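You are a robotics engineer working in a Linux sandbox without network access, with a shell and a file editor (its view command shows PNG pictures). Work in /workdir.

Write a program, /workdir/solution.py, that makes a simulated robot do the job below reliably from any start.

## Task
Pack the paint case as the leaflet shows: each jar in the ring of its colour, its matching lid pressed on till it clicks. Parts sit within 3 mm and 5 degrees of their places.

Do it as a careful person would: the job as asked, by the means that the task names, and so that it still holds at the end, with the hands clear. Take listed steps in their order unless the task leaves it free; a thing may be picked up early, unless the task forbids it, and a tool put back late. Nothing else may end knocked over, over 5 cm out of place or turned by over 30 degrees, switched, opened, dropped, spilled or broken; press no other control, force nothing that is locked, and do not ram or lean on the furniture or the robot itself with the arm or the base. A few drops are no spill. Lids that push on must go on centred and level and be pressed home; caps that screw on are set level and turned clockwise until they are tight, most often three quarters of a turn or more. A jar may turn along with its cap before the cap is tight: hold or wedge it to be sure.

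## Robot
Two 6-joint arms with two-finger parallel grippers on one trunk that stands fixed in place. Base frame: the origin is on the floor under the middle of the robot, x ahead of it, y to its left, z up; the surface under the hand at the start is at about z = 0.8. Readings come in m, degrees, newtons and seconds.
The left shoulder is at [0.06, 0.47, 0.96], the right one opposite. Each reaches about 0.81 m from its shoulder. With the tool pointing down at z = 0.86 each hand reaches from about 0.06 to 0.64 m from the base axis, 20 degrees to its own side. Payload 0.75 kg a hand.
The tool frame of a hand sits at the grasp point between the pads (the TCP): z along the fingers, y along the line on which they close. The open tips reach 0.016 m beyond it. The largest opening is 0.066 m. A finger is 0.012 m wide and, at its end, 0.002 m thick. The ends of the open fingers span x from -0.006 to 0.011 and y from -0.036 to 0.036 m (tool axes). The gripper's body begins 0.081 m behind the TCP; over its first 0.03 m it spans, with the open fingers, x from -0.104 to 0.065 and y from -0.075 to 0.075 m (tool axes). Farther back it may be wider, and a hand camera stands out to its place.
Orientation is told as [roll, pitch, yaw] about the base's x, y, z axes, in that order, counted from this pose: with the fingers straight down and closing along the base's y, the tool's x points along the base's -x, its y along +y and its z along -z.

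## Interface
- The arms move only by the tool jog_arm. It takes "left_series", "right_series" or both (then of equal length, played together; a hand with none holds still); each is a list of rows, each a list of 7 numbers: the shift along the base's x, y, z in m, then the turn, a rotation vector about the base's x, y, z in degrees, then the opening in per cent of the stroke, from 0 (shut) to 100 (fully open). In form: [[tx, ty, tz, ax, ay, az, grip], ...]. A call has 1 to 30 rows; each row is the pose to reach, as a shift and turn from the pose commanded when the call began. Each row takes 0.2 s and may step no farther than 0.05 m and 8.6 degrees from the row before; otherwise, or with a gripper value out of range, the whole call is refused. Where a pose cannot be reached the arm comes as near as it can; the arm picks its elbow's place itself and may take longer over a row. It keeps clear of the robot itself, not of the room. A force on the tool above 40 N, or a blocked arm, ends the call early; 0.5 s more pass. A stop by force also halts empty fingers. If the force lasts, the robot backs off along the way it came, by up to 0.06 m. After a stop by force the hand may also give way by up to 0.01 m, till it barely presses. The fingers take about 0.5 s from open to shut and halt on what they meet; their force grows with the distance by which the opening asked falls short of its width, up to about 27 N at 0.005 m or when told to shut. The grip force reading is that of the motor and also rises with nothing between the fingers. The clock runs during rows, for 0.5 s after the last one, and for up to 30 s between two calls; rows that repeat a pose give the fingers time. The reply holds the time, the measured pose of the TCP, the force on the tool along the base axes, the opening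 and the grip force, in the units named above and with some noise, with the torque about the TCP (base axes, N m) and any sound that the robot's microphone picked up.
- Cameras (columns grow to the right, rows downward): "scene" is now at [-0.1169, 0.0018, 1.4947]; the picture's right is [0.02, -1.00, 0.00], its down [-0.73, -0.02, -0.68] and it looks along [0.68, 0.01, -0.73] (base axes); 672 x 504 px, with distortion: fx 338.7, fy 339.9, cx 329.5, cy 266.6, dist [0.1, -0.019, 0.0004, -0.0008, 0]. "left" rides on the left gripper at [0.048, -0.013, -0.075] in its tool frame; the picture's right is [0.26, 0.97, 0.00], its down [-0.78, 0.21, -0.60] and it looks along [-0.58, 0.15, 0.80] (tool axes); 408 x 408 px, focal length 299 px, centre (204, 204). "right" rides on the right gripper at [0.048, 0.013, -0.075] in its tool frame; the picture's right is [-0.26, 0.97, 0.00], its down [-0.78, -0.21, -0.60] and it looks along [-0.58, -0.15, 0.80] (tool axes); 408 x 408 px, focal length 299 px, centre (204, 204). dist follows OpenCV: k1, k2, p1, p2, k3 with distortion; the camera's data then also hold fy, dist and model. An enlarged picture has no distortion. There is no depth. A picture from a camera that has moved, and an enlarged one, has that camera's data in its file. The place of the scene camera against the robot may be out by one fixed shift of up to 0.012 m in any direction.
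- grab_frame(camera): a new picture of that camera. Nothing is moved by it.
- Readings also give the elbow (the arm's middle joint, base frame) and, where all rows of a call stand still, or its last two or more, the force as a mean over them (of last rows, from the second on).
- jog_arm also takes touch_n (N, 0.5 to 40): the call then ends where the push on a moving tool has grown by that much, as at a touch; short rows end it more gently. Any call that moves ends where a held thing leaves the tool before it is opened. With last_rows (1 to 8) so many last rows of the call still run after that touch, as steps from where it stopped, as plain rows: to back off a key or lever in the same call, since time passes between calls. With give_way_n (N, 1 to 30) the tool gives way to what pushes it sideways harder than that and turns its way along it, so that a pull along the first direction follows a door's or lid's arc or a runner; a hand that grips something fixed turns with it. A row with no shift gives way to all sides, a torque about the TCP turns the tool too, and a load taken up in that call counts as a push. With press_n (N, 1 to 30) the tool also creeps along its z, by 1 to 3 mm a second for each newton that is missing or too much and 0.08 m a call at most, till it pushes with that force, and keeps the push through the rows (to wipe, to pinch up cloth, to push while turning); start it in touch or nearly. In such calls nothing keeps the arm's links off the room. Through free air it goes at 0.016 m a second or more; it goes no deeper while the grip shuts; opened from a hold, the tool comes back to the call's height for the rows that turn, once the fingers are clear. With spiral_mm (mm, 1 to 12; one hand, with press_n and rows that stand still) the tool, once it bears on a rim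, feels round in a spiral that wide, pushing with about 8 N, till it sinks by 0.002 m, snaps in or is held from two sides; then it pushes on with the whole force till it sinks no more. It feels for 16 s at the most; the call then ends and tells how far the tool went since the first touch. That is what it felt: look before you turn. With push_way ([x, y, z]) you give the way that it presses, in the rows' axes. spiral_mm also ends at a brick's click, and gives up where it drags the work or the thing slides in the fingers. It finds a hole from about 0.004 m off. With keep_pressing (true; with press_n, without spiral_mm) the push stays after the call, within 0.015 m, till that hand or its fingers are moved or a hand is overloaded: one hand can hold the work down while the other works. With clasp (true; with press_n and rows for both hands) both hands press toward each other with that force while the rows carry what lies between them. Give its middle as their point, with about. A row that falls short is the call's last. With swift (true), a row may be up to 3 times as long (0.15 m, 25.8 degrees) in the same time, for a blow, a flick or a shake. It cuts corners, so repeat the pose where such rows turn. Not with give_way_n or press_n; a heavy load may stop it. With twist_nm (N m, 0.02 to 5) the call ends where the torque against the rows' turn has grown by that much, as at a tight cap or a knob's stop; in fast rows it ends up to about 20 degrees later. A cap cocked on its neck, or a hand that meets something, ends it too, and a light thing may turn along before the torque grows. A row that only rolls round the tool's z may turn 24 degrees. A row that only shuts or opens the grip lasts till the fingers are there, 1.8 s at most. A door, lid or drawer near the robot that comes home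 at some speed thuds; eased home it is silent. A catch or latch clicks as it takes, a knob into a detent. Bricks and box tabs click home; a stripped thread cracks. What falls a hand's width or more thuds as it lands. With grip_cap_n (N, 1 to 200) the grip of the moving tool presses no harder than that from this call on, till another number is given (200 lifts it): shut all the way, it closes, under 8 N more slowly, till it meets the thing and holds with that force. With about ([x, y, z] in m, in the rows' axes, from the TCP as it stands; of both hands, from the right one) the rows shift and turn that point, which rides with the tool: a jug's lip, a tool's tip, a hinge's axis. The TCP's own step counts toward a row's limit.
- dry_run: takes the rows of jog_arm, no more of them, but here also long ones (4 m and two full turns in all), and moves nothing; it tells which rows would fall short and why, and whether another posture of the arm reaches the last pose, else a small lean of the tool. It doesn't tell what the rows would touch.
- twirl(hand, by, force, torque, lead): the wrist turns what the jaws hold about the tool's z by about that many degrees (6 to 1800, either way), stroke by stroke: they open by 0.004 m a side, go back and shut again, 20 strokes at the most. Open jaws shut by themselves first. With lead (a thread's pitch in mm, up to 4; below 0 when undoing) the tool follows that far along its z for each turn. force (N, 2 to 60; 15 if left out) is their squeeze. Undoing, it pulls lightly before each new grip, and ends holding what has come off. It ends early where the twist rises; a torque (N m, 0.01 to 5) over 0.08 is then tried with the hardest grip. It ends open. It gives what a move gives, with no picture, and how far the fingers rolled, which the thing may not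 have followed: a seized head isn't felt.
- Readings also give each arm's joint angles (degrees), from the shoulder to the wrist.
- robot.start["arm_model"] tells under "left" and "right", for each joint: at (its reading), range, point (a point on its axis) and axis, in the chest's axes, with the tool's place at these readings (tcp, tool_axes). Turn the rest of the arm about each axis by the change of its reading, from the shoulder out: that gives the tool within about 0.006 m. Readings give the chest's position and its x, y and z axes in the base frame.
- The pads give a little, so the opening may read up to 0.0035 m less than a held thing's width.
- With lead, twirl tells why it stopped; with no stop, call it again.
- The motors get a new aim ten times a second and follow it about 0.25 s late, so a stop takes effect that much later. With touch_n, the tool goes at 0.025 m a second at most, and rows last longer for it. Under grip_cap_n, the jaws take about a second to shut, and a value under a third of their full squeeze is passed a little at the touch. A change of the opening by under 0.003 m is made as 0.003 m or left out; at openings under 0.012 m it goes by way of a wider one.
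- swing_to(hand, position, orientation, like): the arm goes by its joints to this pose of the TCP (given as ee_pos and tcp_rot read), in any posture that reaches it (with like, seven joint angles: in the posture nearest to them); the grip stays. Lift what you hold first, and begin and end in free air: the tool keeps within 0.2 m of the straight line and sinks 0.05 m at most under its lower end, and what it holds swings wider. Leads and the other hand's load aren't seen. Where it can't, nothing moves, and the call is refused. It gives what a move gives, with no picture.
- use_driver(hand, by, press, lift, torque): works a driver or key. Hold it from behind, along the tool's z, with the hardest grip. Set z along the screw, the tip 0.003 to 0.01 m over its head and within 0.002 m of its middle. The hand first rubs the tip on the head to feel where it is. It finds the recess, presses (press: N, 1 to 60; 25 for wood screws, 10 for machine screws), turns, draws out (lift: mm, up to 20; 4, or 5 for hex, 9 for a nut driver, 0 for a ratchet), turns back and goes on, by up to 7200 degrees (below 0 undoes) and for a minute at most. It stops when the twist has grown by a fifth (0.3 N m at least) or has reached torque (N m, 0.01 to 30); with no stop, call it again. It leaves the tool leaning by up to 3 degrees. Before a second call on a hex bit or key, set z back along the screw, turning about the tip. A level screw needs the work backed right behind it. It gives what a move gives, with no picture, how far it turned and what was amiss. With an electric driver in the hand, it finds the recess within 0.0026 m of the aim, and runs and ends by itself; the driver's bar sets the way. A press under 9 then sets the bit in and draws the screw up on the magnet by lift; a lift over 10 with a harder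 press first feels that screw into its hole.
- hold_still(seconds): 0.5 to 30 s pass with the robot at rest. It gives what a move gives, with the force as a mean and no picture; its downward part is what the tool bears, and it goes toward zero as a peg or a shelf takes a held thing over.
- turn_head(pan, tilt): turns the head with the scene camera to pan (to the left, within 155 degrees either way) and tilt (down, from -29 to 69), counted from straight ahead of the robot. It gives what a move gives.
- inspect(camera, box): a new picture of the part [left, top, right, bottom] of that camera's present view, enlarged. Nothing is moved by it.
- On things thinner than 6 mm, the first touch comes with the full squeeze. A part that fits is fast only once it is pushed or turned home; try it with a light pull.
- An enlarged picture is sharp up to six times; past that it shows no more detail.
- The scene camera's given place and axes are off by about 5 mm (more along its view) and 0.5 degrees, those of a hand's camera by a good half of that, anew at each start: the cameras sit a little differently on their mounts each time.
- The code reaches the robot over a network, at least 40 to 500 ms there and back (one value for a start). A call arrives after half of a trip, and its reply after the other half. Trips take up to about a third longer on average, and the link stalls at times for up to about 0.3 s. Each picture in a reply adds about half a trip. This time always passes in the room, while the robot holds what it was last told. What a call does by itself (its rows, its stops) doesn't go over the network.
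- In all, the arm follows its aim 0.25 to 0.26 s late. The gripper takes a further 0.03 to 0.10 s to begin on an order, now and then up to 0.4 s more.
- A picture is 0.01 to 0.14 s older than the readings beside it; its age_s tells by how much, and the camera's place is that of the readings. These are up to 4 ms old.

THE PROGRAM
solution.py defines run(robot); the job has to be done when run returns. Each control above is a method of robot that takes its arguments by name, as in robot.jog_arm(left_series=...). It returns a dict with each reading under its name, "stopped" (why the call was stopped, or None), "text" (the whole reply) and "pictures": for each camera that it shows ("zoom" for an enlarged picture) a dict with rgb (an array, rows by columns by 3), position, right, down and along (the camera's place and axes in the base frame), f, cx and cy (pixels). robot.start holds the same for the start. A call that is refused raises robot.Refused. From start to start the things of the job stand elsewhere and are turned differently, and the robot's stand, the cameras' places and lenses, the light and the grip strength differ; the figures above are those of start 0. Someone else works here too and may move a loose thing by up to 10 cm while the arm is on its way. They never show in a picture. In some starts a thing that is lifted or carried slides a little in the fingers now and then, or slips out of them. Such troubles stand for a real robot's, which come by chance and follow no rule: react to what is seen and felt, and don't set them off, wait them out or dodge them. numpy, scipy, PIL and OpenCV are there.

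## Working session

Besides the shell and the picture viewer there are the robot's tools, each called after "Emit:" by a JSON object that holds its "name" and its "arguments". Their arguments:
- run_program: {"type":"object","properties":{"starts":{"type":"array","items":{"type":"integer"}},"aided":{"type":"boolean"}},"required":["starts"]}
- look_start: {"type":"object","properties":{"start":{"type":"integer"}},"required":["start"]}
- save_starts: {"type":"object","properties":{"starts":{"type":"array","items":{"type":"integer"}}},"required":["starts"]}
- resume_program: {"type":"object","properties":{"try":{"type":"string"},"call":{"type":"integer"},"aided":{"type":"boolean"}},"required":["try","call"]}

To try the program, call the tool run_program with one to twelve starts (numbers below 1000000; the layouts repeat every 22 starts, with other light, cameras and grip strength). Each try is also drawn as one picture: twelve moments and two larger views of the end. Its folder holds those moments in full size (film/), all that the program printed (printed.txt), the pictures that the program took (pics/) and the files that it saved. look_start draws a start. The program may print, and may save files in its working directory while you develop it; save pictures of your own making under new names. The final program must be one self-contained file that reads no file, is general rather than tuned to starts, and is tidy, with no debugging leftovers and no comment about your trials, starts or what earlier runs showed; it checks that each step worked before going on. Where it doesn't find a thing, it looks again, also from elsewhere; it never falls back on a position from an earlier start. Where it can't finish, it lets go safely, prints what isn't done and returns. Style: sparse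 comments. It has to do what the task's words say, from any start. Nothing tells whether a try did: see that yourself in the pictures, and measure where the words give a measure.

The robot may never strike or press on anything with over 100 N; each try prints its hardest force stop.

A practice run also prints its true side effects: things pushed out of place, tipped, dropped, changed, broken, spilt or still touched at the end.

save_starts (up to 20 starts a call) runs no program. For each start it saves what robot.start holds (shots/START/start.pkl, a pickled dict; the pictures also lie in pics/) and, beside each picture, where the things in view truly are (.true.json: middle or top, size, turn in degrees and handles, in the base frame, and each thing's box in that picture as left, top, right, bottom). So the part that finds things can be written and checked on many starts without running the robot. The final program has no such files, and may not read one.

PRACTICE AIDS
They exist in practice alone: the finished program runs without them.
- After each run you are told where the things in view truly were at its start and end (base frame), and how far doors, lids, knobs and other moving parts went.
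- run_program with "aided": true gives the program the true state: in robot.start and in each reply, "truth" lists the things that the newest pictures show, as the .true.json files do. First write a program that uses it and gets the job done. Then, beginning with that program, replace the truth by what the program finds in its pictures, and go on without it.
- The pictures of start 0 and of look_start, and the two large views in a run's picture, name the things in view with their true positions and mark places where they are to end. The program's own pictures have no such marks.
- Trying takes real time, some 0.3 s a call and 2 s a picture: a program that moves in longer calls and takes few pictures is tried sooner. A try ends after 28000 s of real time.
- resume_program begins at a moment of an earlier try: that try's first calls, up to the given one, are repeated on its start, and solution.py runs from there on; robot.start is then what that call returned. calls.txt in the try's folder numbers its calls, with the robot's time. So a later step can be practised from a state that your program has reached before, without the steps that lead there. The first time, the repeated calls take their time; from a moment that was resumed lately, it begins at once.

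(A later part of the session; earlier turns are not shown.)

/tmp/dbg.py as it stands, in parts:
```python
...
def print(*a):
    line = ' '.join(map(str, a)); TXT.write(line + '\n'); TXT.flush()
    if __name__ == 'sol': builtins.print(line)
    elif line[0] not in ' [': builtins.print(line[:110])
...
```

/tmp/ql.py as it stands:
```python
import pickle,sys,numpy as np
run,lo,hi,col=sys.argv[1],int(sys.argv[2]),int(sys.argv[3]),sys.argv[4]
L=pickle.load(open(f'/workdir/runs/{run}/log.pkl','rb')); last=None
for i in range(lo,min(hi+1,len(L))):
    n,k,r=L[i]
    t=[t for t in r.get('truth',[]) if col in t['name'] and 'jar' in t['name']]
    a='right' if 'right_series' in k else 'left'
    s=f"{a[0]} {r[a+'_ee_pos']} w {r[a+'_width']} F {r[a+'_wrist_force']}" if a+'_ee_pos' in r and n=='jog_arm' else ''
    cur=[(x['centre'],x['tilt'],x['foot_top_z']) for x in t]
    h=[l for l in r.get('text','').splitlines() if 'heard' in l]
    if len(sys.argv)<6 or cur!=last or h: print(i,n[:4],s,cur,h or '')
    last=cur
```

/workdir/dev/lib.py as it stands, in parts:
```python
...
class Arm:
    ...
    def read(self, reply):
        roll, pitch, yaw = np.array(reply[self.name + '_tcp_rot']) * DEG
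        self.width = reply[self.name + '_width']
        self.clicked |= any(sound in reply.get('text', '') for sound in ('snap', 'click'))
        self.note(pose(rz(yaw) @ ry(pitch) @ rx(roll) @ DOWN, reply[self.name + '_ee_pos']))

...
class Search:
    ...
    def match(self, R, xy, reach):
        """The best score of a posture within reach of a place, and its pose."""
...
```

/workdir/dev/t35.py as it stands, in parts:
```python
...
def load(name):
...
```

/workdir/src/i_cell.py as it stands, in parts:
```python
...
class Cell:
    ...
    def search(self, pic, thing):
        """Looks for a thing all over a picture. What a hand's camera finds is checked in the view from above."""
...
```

```bash
cd /workdir; python3 /tmp/ql.py 032_start337 577 603 yellow; python3 - <<'EOF'
import pickle
L=pickle.load(open('/workdir/runs/032_start337/log.pkl','rb'))
for i in range(582,586): print(i,L[i][2]['text'][:900],'\n')
EOF
```

```text
577 insp  [([0.432, 0.121, 0.832], 0, [0.809, 0.855]), ([0.432, 0.12, 0.865], 0, [0.858, 0.871])] 
578 jog_ l [0.4341, 0.118, 0.8761] w 0.0366 F [1.8, -2.0, 4.6] [([0.432, 0.121, 0.832], 0, [0.809, 0.855]), ([0.433, 0.121, 0.862], 1, [0.855, 0.869])] 
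579 jog_ l [0.4337, 0.1183, 0.87] w 0.0366 F [-1.2, 2.0, 3.7] [([0.432, 0.121, 0.832], 0, [0.809, 0.855]), ([0.432, 0.121, 0.856], 0, [0.85, 0.863])] 
580 jog_ l [0.433, 0.1184, 0.8673] w 0.0366 F [6.5, -5.7, 6.0] [([0.432, 0.121, 0.832], 0, [0.809, 0.855]), ([0.432, 0.121, 0.854], 0, [0.847, 0.86])] 
581 jog_ l [0.433, 0.1182, 0.8668] w 0.0366 F [-6.7, 6.0, 10.0] [([0.432, 0.121, 0.832], 0, [0.809, 0.855]), ([0.431, 0.121, 0.853], 0, [0.847, 0.86])] 
582 jog_ l [0.4335, 0.1179, 0.8651] w 0.0363 F [2.7, -2.7, 16.0] [([0.432, 0.121, 0.832], 0, [0.809, 0.855]), ([0.432, 0.121, 0.853], 0, [0.847, 0.86])] 
583 jog_ l [0.4333, 0.1182, 0.8654] w 0.0363 F [-5.1, 4.4, 4.1] [([0.432, 0.121, 0.832], 0, [0.809, 0.855]), ([0.432, 0.121, 0.854], 0, [0.847, 0.86])] 
584 jog_ l [0.4333, 0.1181, 0.8655] w 0.0462 F [0.8, -0.5, 0.5] [([0.432, 0.121, 0.832], 0, [0.809, 0.855]), ([0.432, 0.121, 0.854], 0, [0.847, 0.86])] ['heard: snap']
585 jog_ l [0.4349, 0.1176, 0.9116] w 0.0462 F [0.5, -0.4, -7.3] [([0.432, 0.121, 0.832], 0, [0.809, 0.855]), ([0.432, 0.121, 0.854], 0, [0.847, 0.86])] 
586 grab  [([0.432, 0.121, 0.832], 0, [0.809, 0.855]), ([0.432, 0.121, 0.854], 0, [0.847, 0.86])] 
587 jog_ l [0.4336, 0.1165, 0.9047] w 0.0 F [2.8, -2.1, 5.1] [([0.432, 0.121, 0.832], 0, [0.809, 0.855]), ([0.432, 0.121, 0.854], 0, [0.847, 0.86])] 
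588 grab  [([0.432, 0.121, 0.832], 0, [0.809, 0.855]), ([0.432, 0.121, 0.854], 0, [0.847, 0.86])] 
589 insp  [([0.432, 0.121, 0.832], 0, [0.809, 0.855]), ([0.432, 0.121, 0.854], 0, [0.847, 0.86])] 
590 jog_ l [0.4324, 0.1179, 0.8845] w 0.0 F [1.5, -1.7, 4.3] [([0.432, 0.121, 0.832], 0, [0.809, 0.855]), ([0.432, 0.121, 0.854], 0, [0.847, 0.86])] 
591 jog_ l [0.4337, 0.1175, 0.8836] w 0.0 F [2.0, -1.7, 3.8] [([0.432, 0.121, 0.832], 0, [0.809, 0.855]), ([0.432, 0.121, 0.854], 0, [0.847, 0.86])] 
592 jog_ l [0.4331, 0.1184, 0.8775] w 0.0 F [8.2, -7.0, 9.6] [([0.432, 0.121, 0.832], 0, [0.809, 0.855]), ([0.432, 0.121, 0.854], 0, [0.847, 0.86])] 
593 jog_ l [0.4331, 0.1184, 0.8774] w 0.0 F [5.2, -5.7, 11.6] [([0.432, 0.121, 0.832], 0, [0.809, 0.855]), ([0.432, 0.121, 0.854], 0, [0.847, 0.86])] 
594 jog_ l [0.4331, 0.1184, 0.8774] w 0.0 F [8.1, -7.5, 16.0] [([0.432, 0.121, 0.832], 0, [0.809, 0.855]), ([0.432, 0.121, 0.854], 0, [0.847, 0.86])] 
595 jog_ l [0.4331, 0.1185, 0.8773] w 0.0 F [2.9, -2.3, 16.4] [([0.432, 0.121, 0.832], 0, [0.809, 0.855]), ([0.432, 0.121, 0.854], 0, [0.847, 0.86])] 
596 jog_ l [0.4328, 0.1187, 0.8773] w 0.0 F [-1.9, 1.1, 19.1] [([0.432, 0.121, 0.832], 0, [0.809, 0.855]), ([0.431, 0.121, 0.854], 0, [0.847, 0.86])] 
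597 jog_ l [0.4328, 0.1187, 0.8772] w 0.0 F [1.6, -1.9, 24.3] [([0.432, 0.121, 0.832], 0, [0.809, 0.855]), ([0.431, 0.121, 0.854], 0, [0.847, 0.86])] 
598 jog_ l [0.4326, 0.1189, 0.8771] w 0.0 F [1.7, -2.1, 28.6] [([0.431, 0.121, 0.832], 0, [0.809, 0.855]), ([0.431, 0.122, 0.854], 0, [0.847, 0.86])] 
599 jog_ l [0.4326, 0.1191, 0.8774] w 0.0 F [6.1, -6.8, 6.3] [([0.431, 0.121, 0.832], 0, [0.809, 0.855]), ([0.431, 0.121, 0.854], 0, [0.847, 0.86])] 
600 jog_ l [0.4316, 0.1198, 0.9044] w 0.0 F [0.0, -0.7, -6.6] [([0.431, 0.121, 0.832], 0, [0.809, 0.855]), ([0.431, 0.121, 0.854], 0, [0.847, 0.86])] 
601 grab  [([0.431, 0.121, 0.832], 0, [0.809, 0.855]), ([0.431, 0.121, 0.854], 0, [0.847, 0.86])] 
602 insp  [([0.431, 0.121, 0.832], 0, [0.809, 0.855]), ([0.431, 0.121, 0.854], 0, [0.847, 0.86])] 
603 jog_ l [0.2658, 0.4262, 0.8973] w 0.0498 F [8.1, -2.9, 0.8] [([0.431, 0.121, 0.832], 0, [0.809, 0.855]), ([0.431, 0.121, 0.854], 0, [0.847, 0.86])] 
582 clock: 861.0
left_ee_pos: [0.4335, 0.1179, 0.8651]
left_tcp_rot: [-2.1, -0.8, -41.8]
left_wrist_force: [2.7, -2.7, 16.0]
left_torque: [-0.02, 0.01, -0.01]
left_width: 0.0363
left_grip_force: 22.1
left_joint angles: [42.5, 36.8, 0.0, 72.7, 2.2, 69.7, -0.1]
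left_elbow: [0.228, 0.316, 1.1652]
right_ee_pos: [0.3026, -0.5028, 1.1298]
right_tcp_rot: [-1.9, -2.5, -2.9]
right_wrist_force: [0.0, -0.4, -0.1]
right_torque: [-0.03, 0.0, -0.01]
right_width: 0.0513
right_grip_force: 0.2
right_joint angles: [-6.2, -21.8, 0.0, 98.6, -1.8, 100.7, -3.7]
right_elbow: [0.004, -0.4641, 1.2609]
left joints allow a turn about the tool's z of: [170.0, -170.0]
chest position: [-0.0004, 0.0, 0.9599]
chest axes: [[1.0, 0.0, 0.0002], [0.0, 1.0, 0.0001], [-0.0002, -0.0001, 1.0]]
head pan, tilt: [0.0, 50.0] 

583 clock: 862.3
left_ee_pos: [0.4333, 0.1182, 0.8654]
left_tcp_rot: [-2.1, -0.7, -41.6]
left_wrist_force: [-5.1, 4.4, 4.1]
left_torque: [0.04, 0.0, 0.01]
left_width: 0.0363
left_grip_force: 22.4
left_joint angles: [42.5, 36.8, 0.0, 72.6, 2.2, 70.0, 0.1]
left_elbow: [0.228, 0.316, 1.1652]
right_ee_pos: [0.3026, -0.5028, 1.1298]
right_tcp_rot: [-1.9, -2.5, -2.9]
right_wrist_force: [-0.3, 0.2, 0.1]
right_torque: [-0.02, -0.02, 0.01]
right_width: 0.0513
right_grip_force: 0.2
right_joint angles: [-6.2, -21.8, 0.0, 98.6, -1.8, 100.7, -3.7]
right_elbow: [0.004, -0.4641, 1.2609]
left joints allow a turn about the tool's z of: [170.0, -170.0]
chest position: [-0.0003, 0.0001, 0.9599]
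chest axes: [[1.0, 0.0, 0.0001], [0.0, 1.0, 0.0], [-0.0001, 0.0, 1.0]]
head pan, tilt: [0.0, 50.0] 

584 clock: 863.9
left_ee_pos: [0.4333, 0.1181, 0.8655]
left_tcp_rot: [-2.1, -0.7, -41.6]
left_wrist_force: [0.8, -0.5, 0.5]
left_mean force: [0.32, -0.58, 0.85]
left_torque: [0.12, 0.08, -0.04]
left_width: 0.0462
left_grip_force: 0.0
left_joint angles: [42.5, 36.8, 0.0, 72.6, 2.2, 70.0, 0.1]
left_elbow: [0.228, 0.316, 1.1652]
right_ee_pos: [0.3026, -0.5028, 1.1298]
right_tcp_rot: [-1.9, -2.5, -2.9]
right_wrist_force: [-0.2, 0.3, -0.9]
right_mean force: [0.17, 0.06, -0.07]
right_torque: [0.0, 0.01, 0.04]
right_width: 0.0513
right_grip_force: 0.0
right_joint angles: [-6.2, -21.8, 0.0, 98.6, -1.8, 100.7, -3.7]
right_elbow: [0.004, -0.4641, 1.2609]
left joints allow a turn about the tool's z of: [170.0, -170.0]
chest position: [-0.0002, 0.0001, 0.9599]
chest axes: [[1.0, 0.0, 0.0], [0.0, 1.0, 0.0], [0.0, 0.0, 1.0]]
head pan, tilt: [0.0, 50.0]
heard: snap 

585 clock: 866.4
left_ee_pos: [0.4349, 0.1176, 0.9116]
left_tcp_rot: [-1.9, -0.2, -41.7]
left_wrist_force: [0.5, -0.4, -7.3]
left_torque: [-0.09, -0.21, 0.0]
left_width: 0.0462
left_grip_force: 0.2
left_joint angles: [42.5, 34.8, 0.0, 67.0, 2.0, 78.0, 0.3]
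left_elbow: [0.2219, 0.321, 1.1721]
right_ee_pos: [0.3026, -0.5028, 1.1298]
right_tcp_rot: [-1.9, -2.5, -2.9]
right_wrist_force: [1.1, 0.1, -0.1]
right_torque: [-0.02, 0.01, 0.0]
right_width: 0.0513
right_grip_force: 0.0
right_joint angles: [-6.2, -21.8, 0.0, 98.6, -1.8, 100.7, -3.7]
right_elbow: [0.004, -0.4641, 1.2609]
left joints allow a turn about the tool's z of: [170.0, -170.0]
chest position: [-0.0002, 0.0001, 0.9599]
chest axes: [[1.0, 0.0, 0.0], [0.0, 1.0, 0.0], [0.0, 0.0, 1.0]]
head pan, tilt: [0.0, 50.0] 
```

```bash
cd /workdir; cat > dev/snaps.py <<'EOF'
import pickle,glob,re,collections,sys
for f in sorted(sum((glob.glob(f'/workdir/runs/{p}_*/log.pkl') for p in sys.argv[1:]),[])):
    L=pickle.load(open(f,'rb')); txt=open(f.replace('log.pkl','log.txt')).read().splitlines()
    ev={}
    for l in txt:
        m=re.match(r'\s*\[(\d+)\] (press|peck|placed|pressed) (.*)',l)
        if m: ev[int(m[1])]=(m[2],m[3])
    out=[]
    for i,(n,k,r) in enumerate(L):
        if 'heard: snap' in r.get('text',''):
            e=ev.get(i)
            if e and e[0]=='press':
                m=re.match(r'(.*?) ?F (\d+)',e[1]); tag=('h' if m[1].strip() else 'f')+m[2]
            else:
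                j=max(x for x in ev if x<=i); tag=f'**{ev[j][0]}+{i-j}'
            j=min([x for x in ev if x>=i and ev[x][0] in('placed','pressed')] or [0])
            if j:
                m=re.search(r'true@\d+ \[(.*?)\]',ev[j][1]); tag+=':'+ev[j][1].split()[0][:3]+(f'({float(m[1].split()[2]):.1f})' if m else '')
            out.append(tag)
    print(f.split('/')[-2],' '.join(out)); del L
EOF
python3 dev/snaps.py 032
```

```text
032_start1024 f15:red(-0.3) f15:yel(-0.3) h11:blu f15:whi(-0.3) f19:bla h11:gre
032_start337 f11:red(-0.3) h7:whi(-0.3) f11:blu f19:gre **press+2:yel(1.7) h11:bla
032_start440 f11:red(-0.3) f11:yel(-0.3) h7:bla h11:whi(-0.3) f15:blu h11:gre
032_start441 f23:red(-0.3) f19:blu h11:whi(-0.3) f19:gre f19:bla f19:yel(-0.3)
032_start442 f15:yel(-0.3) f19:whi(-0.3) f15:red(-0.3) f15:blu f19:gre f19:bla
032_start443 h7:red(-0.3) f15:yel(-0.3) h11:bla h11:whi(-0.3) h11:blu f19:gre
032_start448 f15:red(-0.3) **press+1:bla h7:yel(-0.3) f15:blu h11:whi(-0.3) h11:gre
032_start449 f11:yel(-0.3) h11:red(-0.3) f15:blu f11:bla h11:gre f11:whi(-0.3)
```

```bash
cd /workdir && ls && wc -l src/* && cat src/j_job.py
```

```text
build.sh
dev
pics
runs
shots
solution.py
src
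start0
   124 src/a_geom.py
   174 src/b_shapes.py
   158 src/c_models.py
   271 src/d_vision.py
    90 src/e_belief.py
   162 src/f_arm.py
    93 src/g_find.py
   141 src/h_plan.py
   313 src/i_cell.py
   566 src/j_job.py
  2092 total


# ---------------------------------------------------------------- the job

STEPS = [['pale divider'], ['dark divider'], ['muller'], ['bottle'], ['cup'], ['soap'],
         [c + ' jar' for c in RINGS], [c + ' lid' for c in RINGS]]
LID_SEAT = 37
# Heights above its place at which a part can catch on the way down, in mm.
CATCHES = {'pale divider': [RIM - FLOOR], 'dark divider': [40, RIM - FLOOR, 20], 'tool': [40],
           'jar': [INSERT - FLOOR], 'lid': [46 - LID_SEAT]}


class Lost(Trouble):
    """A thing is not where it was believed to be."""


class Aim:
    """Where to try next to get a thing in, given where it has caught so far."""
    GRID = np.mgrid[-16:17, -16:17].reshape(2, -1).T * .25 * MM

    def __init__(self, place, play):
        self.place, self.play, self.drift = place, play, np.zeros(2)
        away = np.hypot(*self.GRID.T) / MM
        self.odds = np.exp(-away ** 2) + .15 * np.exp(-(away / 2.5) ** 2)

    def at(self, height):
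        return shifted(self.place(), np.r_[self.GRID[self.odds.argmax()] - self.drift, height])

    def missed(self, B):
        miss = (B - self.place())[:2, 3]
        self.drift = np.clip(self.drift + .3 * (miss - self.GRID[self.odds.argmax()]), -MM, MM)
        self.odds = self.odds * (1 - .8 * np.exp(-((self.GRID - miss) ** 2).sum(1) / self.play ** 2))


class Packer(Cell):
    def __init__(self, robot):
        super().__init__(robot)
        self.route, self.origin, self.outlook, self.leeway = None, None, 0, 1.9 * MM
        self.mishaps = Trouble, robot.Refused, np.linalg.LinAlgError

    def jar_of(self, thing):
        return [self.things[thing.name.replace('lid', 'jar')]] if thing.kind == 'lid' else []

    def mate(self, thing):
        """The part in the case that a thing has to fit onto, if any."""
        mates = [self.things['pale divider']] if thing.name == 'dark divider' else self.jar_of(thing)
        return [t for t in mates if t.holder is self.case]

    def goal(self, thing):
        """Where a thing belongs. It goes by its mate, once that stands in the case."""
        word = thing.name.split()[0]
        xy = (CROSSING, 0) if thing.kind == 'divider' else BAYS.get(word) or RINGS[word]
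        place = np.r_[xy, FLOOR + LID_SEAT * (thing.kind == 'lid')] * MM
        for mate in self.mate(thing):
            off = carry(mate.value, UP * mate.shape.hi[2] * .9)[:2] - place[:2]
            share, most = (1, 1.2 * MM) if thing.kind == 'lid' else (.7, .6 * MM)
            place[:2] += np.clip(share * off, -most, most)
        return self.case.pose @ pose(rz(np.pi / 2 * (word == 'dark')), place)

    def misfit(self, thing):
        """How far a thing is from its place: sideways, upward and in angle."""
        E = inv(self.goal(thing)) @ thing.pose
        shift = carry(E, thing.shape.middle) - thing.shape.middle
        yaw = wrap(heading(E[:, 0]) * thing.turns) / max(thing.turns, 1)
        return np.hypot(*shift[:2]), shift[2], np.hypot(tilt(E), yaw)

    def placed(self, thing):
        if not thing.known or thing.holder in self.arms:
            return False
        aside, above, askew = self.misfit(thing)
        if thing.kind == 'lid':
            return aside < 8 * MM if thing.clicked else aside < 3 * MM and above < 6 * MM and askew < 9 * DEG
        return (aside < (self.leeway if thing.kind == 'tool' else 2.6 * MM)
                and above < (3 if thing.kind == 'divider' else 5) * MM and askew < 4.5 * DEG)

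    def done(self, thing):
        if thing.kind == 'lid':
            return thing.fast and self.placed(thing)
        return thing.fast or self.placed(thing)

    def snap(self, lid, clicked):
        lid.clicked = self.jar_of(lid)[0].fast = clicked

    # ------------------------------------------------------------ looking

    def begin(self):
        for arm in self.arms:
            self.calibrate(self.picture([self.robot.start['pictures'][arm.name]], arm))
            self.park(arm)
        for tilt_down in (50, 56, 44):
            self.aim_head(0, tilt_down)
            self.survey()
            if self.find_case():
                break
        else:
            raise Trouble('the case was not found')
        self.balance(self.map)
        self.draw_map(self.map.shots)
        self.take_stock(anew=False)
        for arm in self.arms:
            self.get_bearings(arm)
        for thing in self.things.values():
            if thing.grips and (not thing.known or self.doubtful(thing)):
                self.attempt(self.seek, thing)

    def aim_head(self, pan, tilt_down):
        self.robot.turn_head(pan=pan, tilt=tilt_down)
        self.overview = self.robot.grab_frame(camera='scene')['pictures']['scene']
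        self.head.reset(camera_pose(self.overview), spread(8 * MM, .4 * DEG))

    def get_bearings(self, arm):
        """Learns the errors of an arm from views of the case."""
        sightings = 0
        for yaw in (15, 65, 40, -10, 90):
            point = carry(self.case.pose, np.array([-40 + 20 * arm.side, 0, INSERT]) * MM)
            pic = self.view(arm, point, arm.side * yaw * DEG)
            sightings += bool(self.observe(pic, self.case)[0])
            if sightings == 2:
                self.balance(pic)
                return self.park(arm)
        raise Trouble(f'the {arm.name} camera does not show the case')

    def lose(self, thing):
        """Forgets where a thing is; if it was near its place, it may well be in it."""
        near = gap(thing.pose, self.goal(thing))[0] < .08
        thing.forget()
        thing.hints = [self.goal(thing)] * int(near)

    def doubtful(self, thing):
        return not thing.checked and (not thing.upright or thing.last is not None)

    def seek(self, thing):
        """Looks for a thing with the hands' cameras: where it seems to be, where it was, and along the table."""
        if thing.known:
            thing.hints, thing.holder, thing.known = [thing.pose] + thing.hints, None, False
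        stray, spots = self.straying(thing), []
        along = [self.case.pose @ pose(None, (u, v, 0)) for u in (-.27, .25, -.42, .38, 0) for v in (-.06, .07)]
        likely = [B[:2, 3] for B in thing.hints] + ([] if thing.last is None else [thing.last])
        for xy in likely + [B[:2, 3] for B in sorted(along, key=stray)]:
            if all(np.linalg.norm(xy - other) > 50 * MM for other in spots):
                spots.append(xy)
        for xy in spots[:1] + spots:
            arm = self.arms[int(xy[1] < 0)]
            self.park(self.other(arm))
            self.outlook = (self.outlook + 50) % 110
            if self.search(self.view(arm, np.r_[xy, TABLE + .02], arm.side * (self.outlook - 30) * DEG), thing):
                return
        thing.refuted += [B[:2, 3] for B in thing.hints[:1]]
        raise Lost(f'the {thing.name} was not found')

    def look(self, arm, thing, scene=True):
        """Checks the case and a thing in or over it, with the hand's camera and from above."""
        things = [self.case] + [mate for mate in self.mate(thing) if thing.holder is arm] + [thing]
        self.case.loosen([.2 * MM, .2 * MM, 0], [0, 0, .05 * DEG])
        if thing.holder is arm:
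            thing.fade(1, self.slip(thing) * .1 ** 2)
        verdicts = [self.observe(self.hand_picture(arm), *things)]
        if scene or not all(verdicts[0]):
            verdicts.append(self.observe(self.scene_picture(thing.pose[:3, 3], .11), *things))
        if not any(v[0] for v in verdicts):
            raise Lost('the case is not where it was')
        if not any(v[-1] for v in verdicts):
            if thing.holder is not arm:
                self.lose(thing)
            raise Lost(f'the {thing.name} is not to be seen')

    # ------------------------------------------------------------ taking

    def plan(self, thing):
        terrain = self.terrain(thing, *self.jar_of(thing))
        stops = [(self.goal(thing), 0)]
        route = Route(self.arms, thing, stops, terrain)
        held = thing.holder in self.arms
        if (route.next_stop(thing.holder) if held else route.start())[0] > RELAY + 1:
            if not held:
                self.survey()
            spots = self.spare_spots(thing, terrain, tilt(thing.pose) > 40 * DEG)
            route = Route(self.arms, thing, stops + spots, terrain)
        return route

    def spare_spots(self, thing, terrain, lying):
        """Poses on free wood in which a thing can be set down for a while, each with its cost."""
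        if thing.kind == 'divider':
            return []
        reach = thing.shape.hi[0] + (12 if lying else 8) * MM
        u, v = np.mgrid[-.5:.51:.02, -.135:.1:.015].reshape(2, -1)
        outside = (abs(u) > .17 + reach) | (abs(v) > .085 + reach)
        rim = reach * np.array([rz(a)[0] for a in np.arange(12) * np.pi / 6])
        free = [(self.roughness(X[:2], reach + 6 * MM) + 2 * (terrain.far[terrain.cell(X + rim)] > 0).mean(), X[:2])
                for X in carry(self.case.pose, np.c_[u, v, 0 * u][outside])
                if not terrain.wide[terrain.cell(X + rim)].any()]
        spots = []
        for rough, xy in sorted(free, key=lambda f: f[0]):
            if rough < 1 and all(np.linalg.norm(xy - other) > 45 * MM for _, other in spots):
                spots.append((rough, xy))
        turns = [rz(heading(self.case.pose[:, 0]) + k * np.pi / 6) for k in range(3 if thing.turns else 1)]
        turns += [rz(k * np.pi / 4) @ ry(np.pi / 2) for k in range(8 * lying)]
        return [(resting(thing.shape, R, xy, TABLE), RELAY + rough) for rough, xy in spots[:30] for R in turns]

    def sight_for_grasp(self, arm, thing, number):
        """Sees a thing with the hand's camera and gives the tool's pose for a grasp of it."""
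        pic = self.hand_picture(arm)
        near = [t for t in self.known(thing) if t.grips and not t.holder and gap(t.pose, thing.pose)[0] < .075]
        thing.fade(1, self.slip(thing) * .2 ** 2)
        if not self.observe(pic, thing, *near)[0]:
            thing.shunned.append(arm.pose)
            thing.forget(refuted=not thing.checked)
            raise Lost(f'the {thing.name} is not where it was')
        if thing.upright:
            pivot = pose(None, thing.shape.middle * (1.8 if thing.kind == 'divider' else 1))
            thing.value = thing.value @ pivot @ pose(aligning(UP, thing.pose[2, :3])) @ inv(pivot)
        costs, tools = rate(arm, thing, thing.pose, TAKE, self.terrain(thing, *self.jar_of(thing)))
        turns = np.array([gap(T, arm.pose)[1] for T in tools[number]])
        spin = np.argmin(costs[number] + 3 * turns)
        if costs[number, spin] > NEVER or turns[spin] > 45 * DEG:
            raise Trouble(f'the {thing.name} has to be taken in another way')
        return tools[number, spin]

    def fetch(self, thing):
        self.route = self.plan(thing)
        cost, arm, number = self.route.start()
        grasp = thing.grips[number]
        note(self, 'fetch', thing, arm, cost, grasp)
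        if cost > 2 * CROWDED and not thing.checked:
            return self.seek(thing)
        if cost > BLOCKED:
            thing.forget(refuted=True)
            raise Lost(f'the {thing.name} is out of reach')
        self.park(self.other(arm))
        costs, tools = rate(arm, thing, thing.pose, TAKE, self.route.terrain)
        arm.grip = min(grasp.width + 2 * TAKE, OPEN)
        self.hover(arm, backed(tools[number, costs[number].argmin()], 60 * MM))
        arm.straight(backed(self.sight_for_grasp(arm, thing, number), 28 * MM))
        T = self.sight_for_grasp(arm, thing, number)
        for short in (18, 6):
            arm.straight(backed(T, short * MM), 5 * MM)
        arm.straight(T, 2 * MM, free=False)
        note(self, 'grasp', thing, arm, T)
        arm.squeeze(grasp.width - 10 * MM)
        if abs(arm.width + 1.2 * MM - grasp.width) > 3 * MM:
            arm.squeeze(grasp.width + 2 * TAKE)
            thing.shunned.append(T)
            thing.loosen(3 * MM, 5 * DEG)
            raise Trouble(f'the fingers did not close well on the {thing.name}')
        self.origin = T @ inv(grasp.tool)
        overhung = not thing.holder and self.route.terrain.far[self.route.terrain.cell(T[:3, 3])] > TABLE + .098
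        thing.put(self.origin, spread(1 * MM, 1.2 * DEG), arm)
        arm.load, arm.hold, thing.handled, thing.clicked, thing.fast = thing, arm.width, True, False, False
        arm.anchor(arm.slack)
        arm.straight(raised(backed(arm.pose, 30 * MM), 15 * MM) if overhung else raised(arm.pose, 45 * MM), 5 * MM)
        self.check_hold(arm)
        thing.fade(1, self.slip(thing) * .3 ** 2)
        self.observe(self.hand_picture(arm), thing)

    def check_hold(self, arm):
        thing = arm.load
        if arm.width < arm.hold - min(6 * MM, arm.hold * .6):
            arm.load = None
            self.lose(thing)
            raise Lost(f'the {thing.name} has slipped from the fingers')

    # ------------------------------------------------------------ putting

    def deliver(self, arm):
        thing = arm.load
        cost, stop, spin = self.route.next_stop(arm)
        if cost > NEVER or stop == 0 and cost > RELAY + 2:
            self.route = self.plan(thing)
            cost, stop, spin = self.route.next_stop(arm)
        note(self, 'deliver', thing, arm, cost, stop)
        if cost > NEVER:
            self.set_down(arm, self.origin)
            raise Trouble(f'the {thing.name} has to be taken in another way')
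        if stop == 0:
            self.insert(arm, lambda: self.goal(thing) @ spin)
        else:
            self.set_down(arm, self.route.stops[stop][0] @ spin)

    def carry_to(self, arm, B, step=2.5 * MM, free=False):
        """Moves the held thing straight to a pose; returns how far above that it stays."""
        arm.straight(B @ inv(arm.load.value), step, free)
        self.check_hold(arm)
        return arm.load.pose[2, 3] - B[2, 3]

    def arrive(self, arm, B):
        arm.follow(arm.run_up(B @ inv(arm.load.value), -UP, 8 * MM))
        self.check_hold(arm)

    def set_down(self, arm, B, doubt=BOARD + 4 * MM):
        thing = arm.load
        self.travel(arm, raised(B, doubt + 18 * MM) @ inv(thing.value))
        self.check_hold(arm)
        self.observe(self.hand_picture(arm), self.case, thing)
        self.observe(self.scene_picture(thing.pose[:3, 3], .11), thing)
        self.arrive(arm, raised(B, doubt + 3 * MM))
        self.sink(arm, lambda: B, doubt)
        self.release(arm, None)
        if not self.observe(self.hand_picture(arm), thing)[0]:
            thing.forget()
            thing.hints = [B]
            raise Lost(f'the {thing.name} has not stayed where it was set down')

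    def insert(self, arm, place):
        thing = arm.load
        aim = Aim(place, (.9 if thing.kind == 'divider' else 1.3) * MM)
        catches = np.array(CATCHES.get(thing.name) or CATCHES[thing.kind]) * MM
        self.travel(arm, aim.at(catches[0] + 14 * MM) @ inv(thing.value))
        self.check_hold(arm)
        self.look(arm, thing)
        arm.clicked = False
        for attempt in range(12):
            self.arrive(arm, aim.at(catches[0] + 4 * MM))
            if thing.kind == 'divider' or attempt % 2 == 0:
                self.look(arm, thing)
            if self.enter(arm, aim, catches):
                break
            self.carry_to(arm, raised(thing.pose, catches[0] + 6 * MM - self.misfit(thing)[1]), 4 * MM)
        else:
            thing.shunned.append(arm.pose)
            raise Trouble(f'the {thing.name} does not go in')
        if thing.kind == 'lid':
            self.press(arm, 0, 11, lambda: self.misfit(thing)[1])
        elif thing.kind == 'tool':
            self.centre(arm, place)
        else:
            self.sink(arm, place)
        self.release(arm, self.case)
        if thing.kind == 'lid':
            thing.put(raised(place(), 1.5 * MM), spread([.7 * MM, .7 * MM, 1.5 * MM], 2 * DEG), self.case)
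            self.snap(thing, arm.clicked)
        elif thing.kind == 'tool':
            B = thing.pose
            standing = pose(aligning(B[:3, 2], UP) @ B[:3, :3], np.r_[B[:2, 3], place()[2, 3]])
            thing.put(standing, spread([1.3 * MM, 1.3 * MM, .3 * MM], [.3 * DEG, .3 * DEG, 1.5 * DEG]), self.case)
        self.look(arm, thing, scene=False)
        note(self, 'placed', thing, arm)

    def enter(self, arm, aim, catches):
        """Lowers the held thing gently past each edge on which it can catch; tells if it got by them all."""
        thing = arm.load
        self.arrive(arm, aim.at(catches[0] + 3 * MM))
        note(self, 'ready', thing, arm)
        for number, catch in enumerate(catches):
            # The dark divider's last catch is the notch; a miss there says nothing about the grooves.
            aim, tries = (copy.copy(aim), 6) if number == 2 else (aim, 1)
            for again in range(tries):
                if again or self.misfit(thing)[1] > catch + 7 * MM:
                    self.carry_to(arm, aim.at(catch + 3 * MM), free=True)
                stuck = self.carry_to(arm, aim.at(catch - 3.5 * MM)) > 2 * MM
                note(self, 'peck', thing, arm, catch, stuck)
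                if not stuck or arm.clicked:
                    break
                aim.missed(thing.pose)
            else:
                return False
            if thing.kind == 'divider' and catch < 30 * MM:
                thing.fade(1, self.slip(thing) * .2 ** 2)
                self.look(arm, thing)
                ends = carry(thing.pose, np.outer([-1, 1], [thing.shape.hi[0], 0, 0]))[:, 2]
                note(self, 'ends', thing, arm, ends - aim.at(catch)[2, 3])
                if ends.max() > aim.at(catch)[2, 3] - 1 * MM:
                    return False
        return True

    def sink(self, arm, place, doubt=4 * MM):
        """Lowers the held thing until it stands on ground that is no more than doubt above its place."""
        thing = arm.load
        target = height = thing.pose[2, 3] - place()[2, 3]
        while True:
            target = max(target - 14 * MM, doubt - MM) if target > doubt + MM else target - 3 * MM
            lag, before = self.carry_to(arm, raised(place(), target)), height
            height = target + lag
            borne = lag > 1.2 * MM and (height < 1.5 * MM or before - height < .8 * MM)
            if height < doubt and borne or height < -5 * MM:
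                break
            if lag > 10 * MM:
                raise Trouble(f'the {thing.name} is caught on the way down')
            if thing.kind == 'tool' and height > doubt + 3 * MM and before - height > 3 * MM:
                arm.anchor(arm.slack)
                target = height
        note(self, 'sunk', thing, arm)

    def centre(self, arm, place):
        """Sets a tool down until it stands in the middle of its compartment."""
        thing, drift = arm.load, np.zeros(3)
        for tolerance in np.array([1, 1.1, 1.2, 1.4, 1.6, np.inf]) * MM:
            self.sink(arm, lambda: shifted(place(), -drift))
            if self.misfit(thing)[0] < tolerance:
                return
            drift[:2] += .4 * (thing.pose - place())[:2, 3]
            for height in (5, 4):
                self.carry_to(arm, shifted(raised(place(), height * MM), -drift), free=True)

    def press(self, arm, least, most, above):
        """Pushes a lid straight down, harder and harder until it clicks, and eases off; tells if it bore the push."""
        start, lead, relaxed = arm.pose, np.zeros(6), arm.give(1)
        for force in range(3, most + 1, 4):
            if arm.clicked and force > least or above() < -3.5 * MM:
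                break
            upright = arm.solve(raised(start, arm.pose[2, 3] - start[2, 3]))[0]
            lead += .6 * (upright - arm.q)
            aim = upright + lead + arm.give(force)
            reply = arm.jog([(arm.aim + aim) / 2, aim])
            note(self, 'press', arm.load, arm, force, above(), start, reply)
            if reply['stopped']:
                return force > least
        aim = arm.q + relaxed
        arm.jog([arm.aim + (aim - arm.aim) * k / 3 for k in (1, 2, 3)])
        arm.slack = relaxed
        return above() > -3.5 * MM

    def press_home(self, lid):
        """Presses a lid on its jar firmly with the shut fingertips: a click alone does not prove that it is home."""
        top = carry(lid.pose, UP * lid.shape.hi[2])
        turns = [pointing(yaw, lean) for yaw in np.arange(24) * np.pi / 12 for lean in np.arange(5) * 11 * DEG]
        tools = np.array([pose(R, top - R @ FINGERTIP) for R in turns])
        terrain = self.terrain(lid, *self.jar_of(lid))
        costs = np.array([ease(arm, tools, 0, terrain, TABLE) for arm in self.arms]) + reluctance(lid, tools)
        a, k = np.unravel_index(costs.argmin(), costs.shape)
        arm, R = self.arms[a], turns[k]
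        self.park(self.other(arm))
        arm.grip = 0
        self.hover(arm, raised(tools[k], 25 * MM))
        self.look(arm, lid)
        T = pose(R, carry(lid.pose, UP * lid.shape.hi[2]) - R @ FINGERTIP)
        for _ in range(2):
            arm.follow(arm.run_up(raised(T, 5 * MM), -UP, 8 * MM))
        arm.clicked = lid.clicked
        arm.straight(raised(T, -1 * MM), 2 * MM, free=False)
        borne = self.press(arm, 23, 39, lambda: arm.pose[2, 3] - T[2, 3] + 4 * MM)
        self.snap(lid, arm.clicked)
        lid.fast = borne and lid.clicked
        arm.straight(raised(arm.pose, 30 * MM), 6 * MM)
        lid.loosen(1 * MM, 2 * DEG)
        self.look(arm, lid)
        note(self, 'pressed', lid, arm)
        if not lid.fast:
            lid.shunned.append(T)
            raise Trouble(f'the {lid.name} is not pressed home')

    def release(self, arm, holder):
        thing = arm.load
        thing.put(thing.pose, spread(1 * MM, 1.5 * DEG), holder)
        arm.load, thing.checked = None, True
        arm.squeeze(arm.width + 2 * LET_GO + 1.5 * MM)
        arm.anchor(arm.slack)
        arm.straight(raised(backed(arm.pose, 20 * MM), 30 * MM), 6 * MM)

    # ------------------------------------------------------------ the whole

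    def attempt(self, step, *arguments):
        """Takes a step. If it goes wrong, gets the hands clear, looks at the table if need be, and gives False."""
        try:
            step(*arguments)
            return True
        except self.mishaps as trouble:
            print(trouble)
            lost = isinstance(trouble, Lost)
        for arm in self.arms:
            try:
                if arm.pose[2, 3] < TABLE + .12:
                    arm.anchor(0 * arm.slack)
                    arm.straight(raised(arm.pose, 50 * MM), 6 * MM)
                if arm.load:
                    self.check_hold(arm)
            except self.mishaps:
                lost = True
        try:
            if lost:
                self.take_stock()
        except self.mishaps as trouble:
            print(trouble)
        return False

    def advance(self, thing):
        if not self.case.known:
            self.take_stock()
        elif thing.holder in self.arms:
            self.deliver(thing.holder)
        elif not thing.known or self.doubtful(thing):
            self.seek(thing)
        elif self.placed(thing):
            self.press_home(thing)
        else:
            self.fetch(thing)

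    def pack(self, thing):
        troubles = 0
        for _ in range(24):
            if self.done(thing) or troubles > 6:
                break
            troubles += (not self.attempt(self.advance, thing)) * (1 if thing.known else 2)
        for doubt in (12, 45, 90):
            if thing.holder in self.arms:
                self.attempt(self.set_down, thing.holder, self.origin, doubt * MM)

    def easiest(self, things):
        """Of things that may go in any order: one with room around it, far places first."""
        def rank(thing):
            if not thing.known:
                return 2, 0
            route = Route(self.arms, thing, [(self.goal(thing), 0)], self.terrain(thing, *self.jar_of(thing)))
            picks = min(rate(arm, thing, thing.pose, TAKE, route.terrain)[0].min() for arm in self.arms)
            return int(picks > CROWDED or tilt(thing.pose) > 40 * DEG), -route.held.min()
        return min(things, key=rank) if len(things) > 1 else things[0]

    def pack_all(self):
        for step in STEPS:
            things = [self.things[name] for name in step]
            things = [t for t in things if all(self.done(jar) for jar in self.jar_of(t))]
            while things := [t for t in things if not self.done(t)]:
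                thing = self.easiest(things)
                self.pack(thing)
                things.remove(thing)
                if thing.kind == 'divider':
                    thing.fast = self.done(thing)
                if thing.holder in self.arms or thing.kind == 'divider' and not thing.fast:
                    return
            if step == ['soap']:
                self.attempt(self.review)
                for thing in self.things.values():
                    if thing.kind == 'tool' and thing.holder is self.case:
                        self.pack(thing)
                self.leeway = 2.7 * MM

    def review(self):
        """Looks over all that is in the case, from above and with a hand's camera."""
        for arm in self.arms:
            self.park(arm)
        packed = [t for t in self.known() if t.holder is self.case and (t.kind == 'lid' or not t.fast)]
        for thing in packed:
            thing.loosen([.6 * MM, .6 * MM, .3 * MM], [.4 * DEG, .4 * DEG, .6 * DEG])
        self.case.loosen([1 * MM, 1 * MM, 0], [0, 0, .3 * DEG])
        verdicts = [self.observe(self.scene_picture(raised(self.case.pose, .03)[:3, 3], .19), self.case, *packed)]
        for arm, u in zip(self.arms, (-62, CROSSING)):
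            point = carry(self.case.pose, np.array([u, 0, RIM]) * MM)
            if any(gap(t.pose, pose(None, point))[0] < .08 for t in packed):
                verdicts.append(self.observe(self.view(arm, point, arm.side * 30 * DEG), self.case, *packed))
                self.park(arm)
        for thing, *seen in list(zip([self.case] + packed, *verdicts))[1:]:
            note(self, 'review', thing, self.arms[0])
            if False in seen and True not in seen:
                self.lose(thing)

    def undone(self):
        return [name for step in STEPS for name in step if not self.done(self.things[name])]

    def work(self):
        self.begin()
        for _ in range(3):
            self.pack_all()
            if any(arm.load for arm in self.arms):
                break
            self.attempt(self.review)
            if not self.undone():
                break


def run(robot):
    packer = Packer(robot)
    for step in [packer.work] + [functools.partial(packer.park, arm) for arm in packer.arms]:
        try:
            step()
        except packer.mishaps as trouble:
            print(trouble)
    print('Not done: ' + ', '.join(packer.undone()) if packer.undone() else 'The case is packed.')
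```

```bash
cd /workdir && cat build.sh && cat dev/snaps.py && cat dev/conv.py && cat /tmp/ql.py
```

```text
#!/bin/bash
# ./build.sh            -> dev/lib.py only;  ./build.sh final -> clean solution.py;  ./build.sh a.py b.py -> solution.py with dev hooks
cd /workdir; cat src/[a-z]_*.py > dev/lib.py
if [ "$1" = final ]; then grep -v -E "^\s+(trace|trace_search|note)\(self, " dev/lib.py > solution.py; elif [ -n "$1" ]; then (cd dev; cat lib.py hook.py "$@") > solution.py; fi
import pickle,glob,re,collections,sys
for f in sorted(sum((glob.glob(f'/workdir/runs/{p}_*/log.pkl') for p in sys.argv[1:]),[])):
    L=pickle.load(open(f,'rb')); txt=open(f.replace('log.pkl','log.txt')).read().splitlines()
    ev={}
    for l in txt:
        m=re.match(r'\s*\[(\d+)\] (press|peck|placed|pressed) (.*)',l)
        if m: ev[int(m[1])]=(m[2],m[3])
    out=[]
    for i,(n,k,r) in enumerate(L):
        if 'heard: snap' in r.get('text',''):
            e=ev.get(i)
            if e and e[0]=='press':
                m=re.match(r'(.*?) ?F (\d+)',e[1]); tag=('h' if m[1].strip() else 'f')+m[2]
            else:
                j=max(x for x in ev if x<=i); tag=f'**{ev[j][0]}+{i-j}'
            j=min([x for x in ev if x>=i and ev[x][0] in('placed','pressed')] or [0])
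            if j:
                m=re.search(r'true@\d+ \[(.*?)\]',ev[j][1]); tag+=':'+ev[j][1].split()[0][:3]+(f'({float(m[1].split()[2]):.1f})' if m else '')
            out.append(tag)
    print(f.split('/')[-2],' '.join(out)); del L
import sys,glob,pickle,os
for f in glob.glob(f'/workdir/runs/{sys.argv[1]}_*/log.stream'):
    L=[]; h=open(f,'rb')
    try:
        while 1: L.append(pickle.load(h))
    except Exception: pass
    pickle.dump(L,open(f[:-6]+'pkl','wb')); os.remove(f)
import pickle,sys,numpy as np
run,lo,hi,col=sys.argv[1],int(sys.argv[2]),int(sys.argv[3]),sys.argv[4]
L=pickle.load(open(f'/workdir/runs/{run}/log.pkl','rb')); last=None
for i in range(lo,min(hi+1,len(L))):
    n,k,r=L[i]
    t=[t for t in r.get('truth',[]) if col in t['name'] and 'jar' in t['name']]
    a='right' if 'right_series' in k else 'left'
    s=f"{a[0]} {r[a+'_ee_pos']} w {r[a+'_width']} F {r[a+'_wrist_force']}" if a+'_ee_pos' in r and n=='jog_arm' else ''
    cur=[(x['centre'],x['tilt'],x['foot_top_z']) for x in t]
    h=[l for l in r.get('text','').splitlines() if 'heard' in l]
    if len(sys.argv)<6 or cur!=last or h: print(i,n[:4],s,cur,h or '')
    last=cur
```

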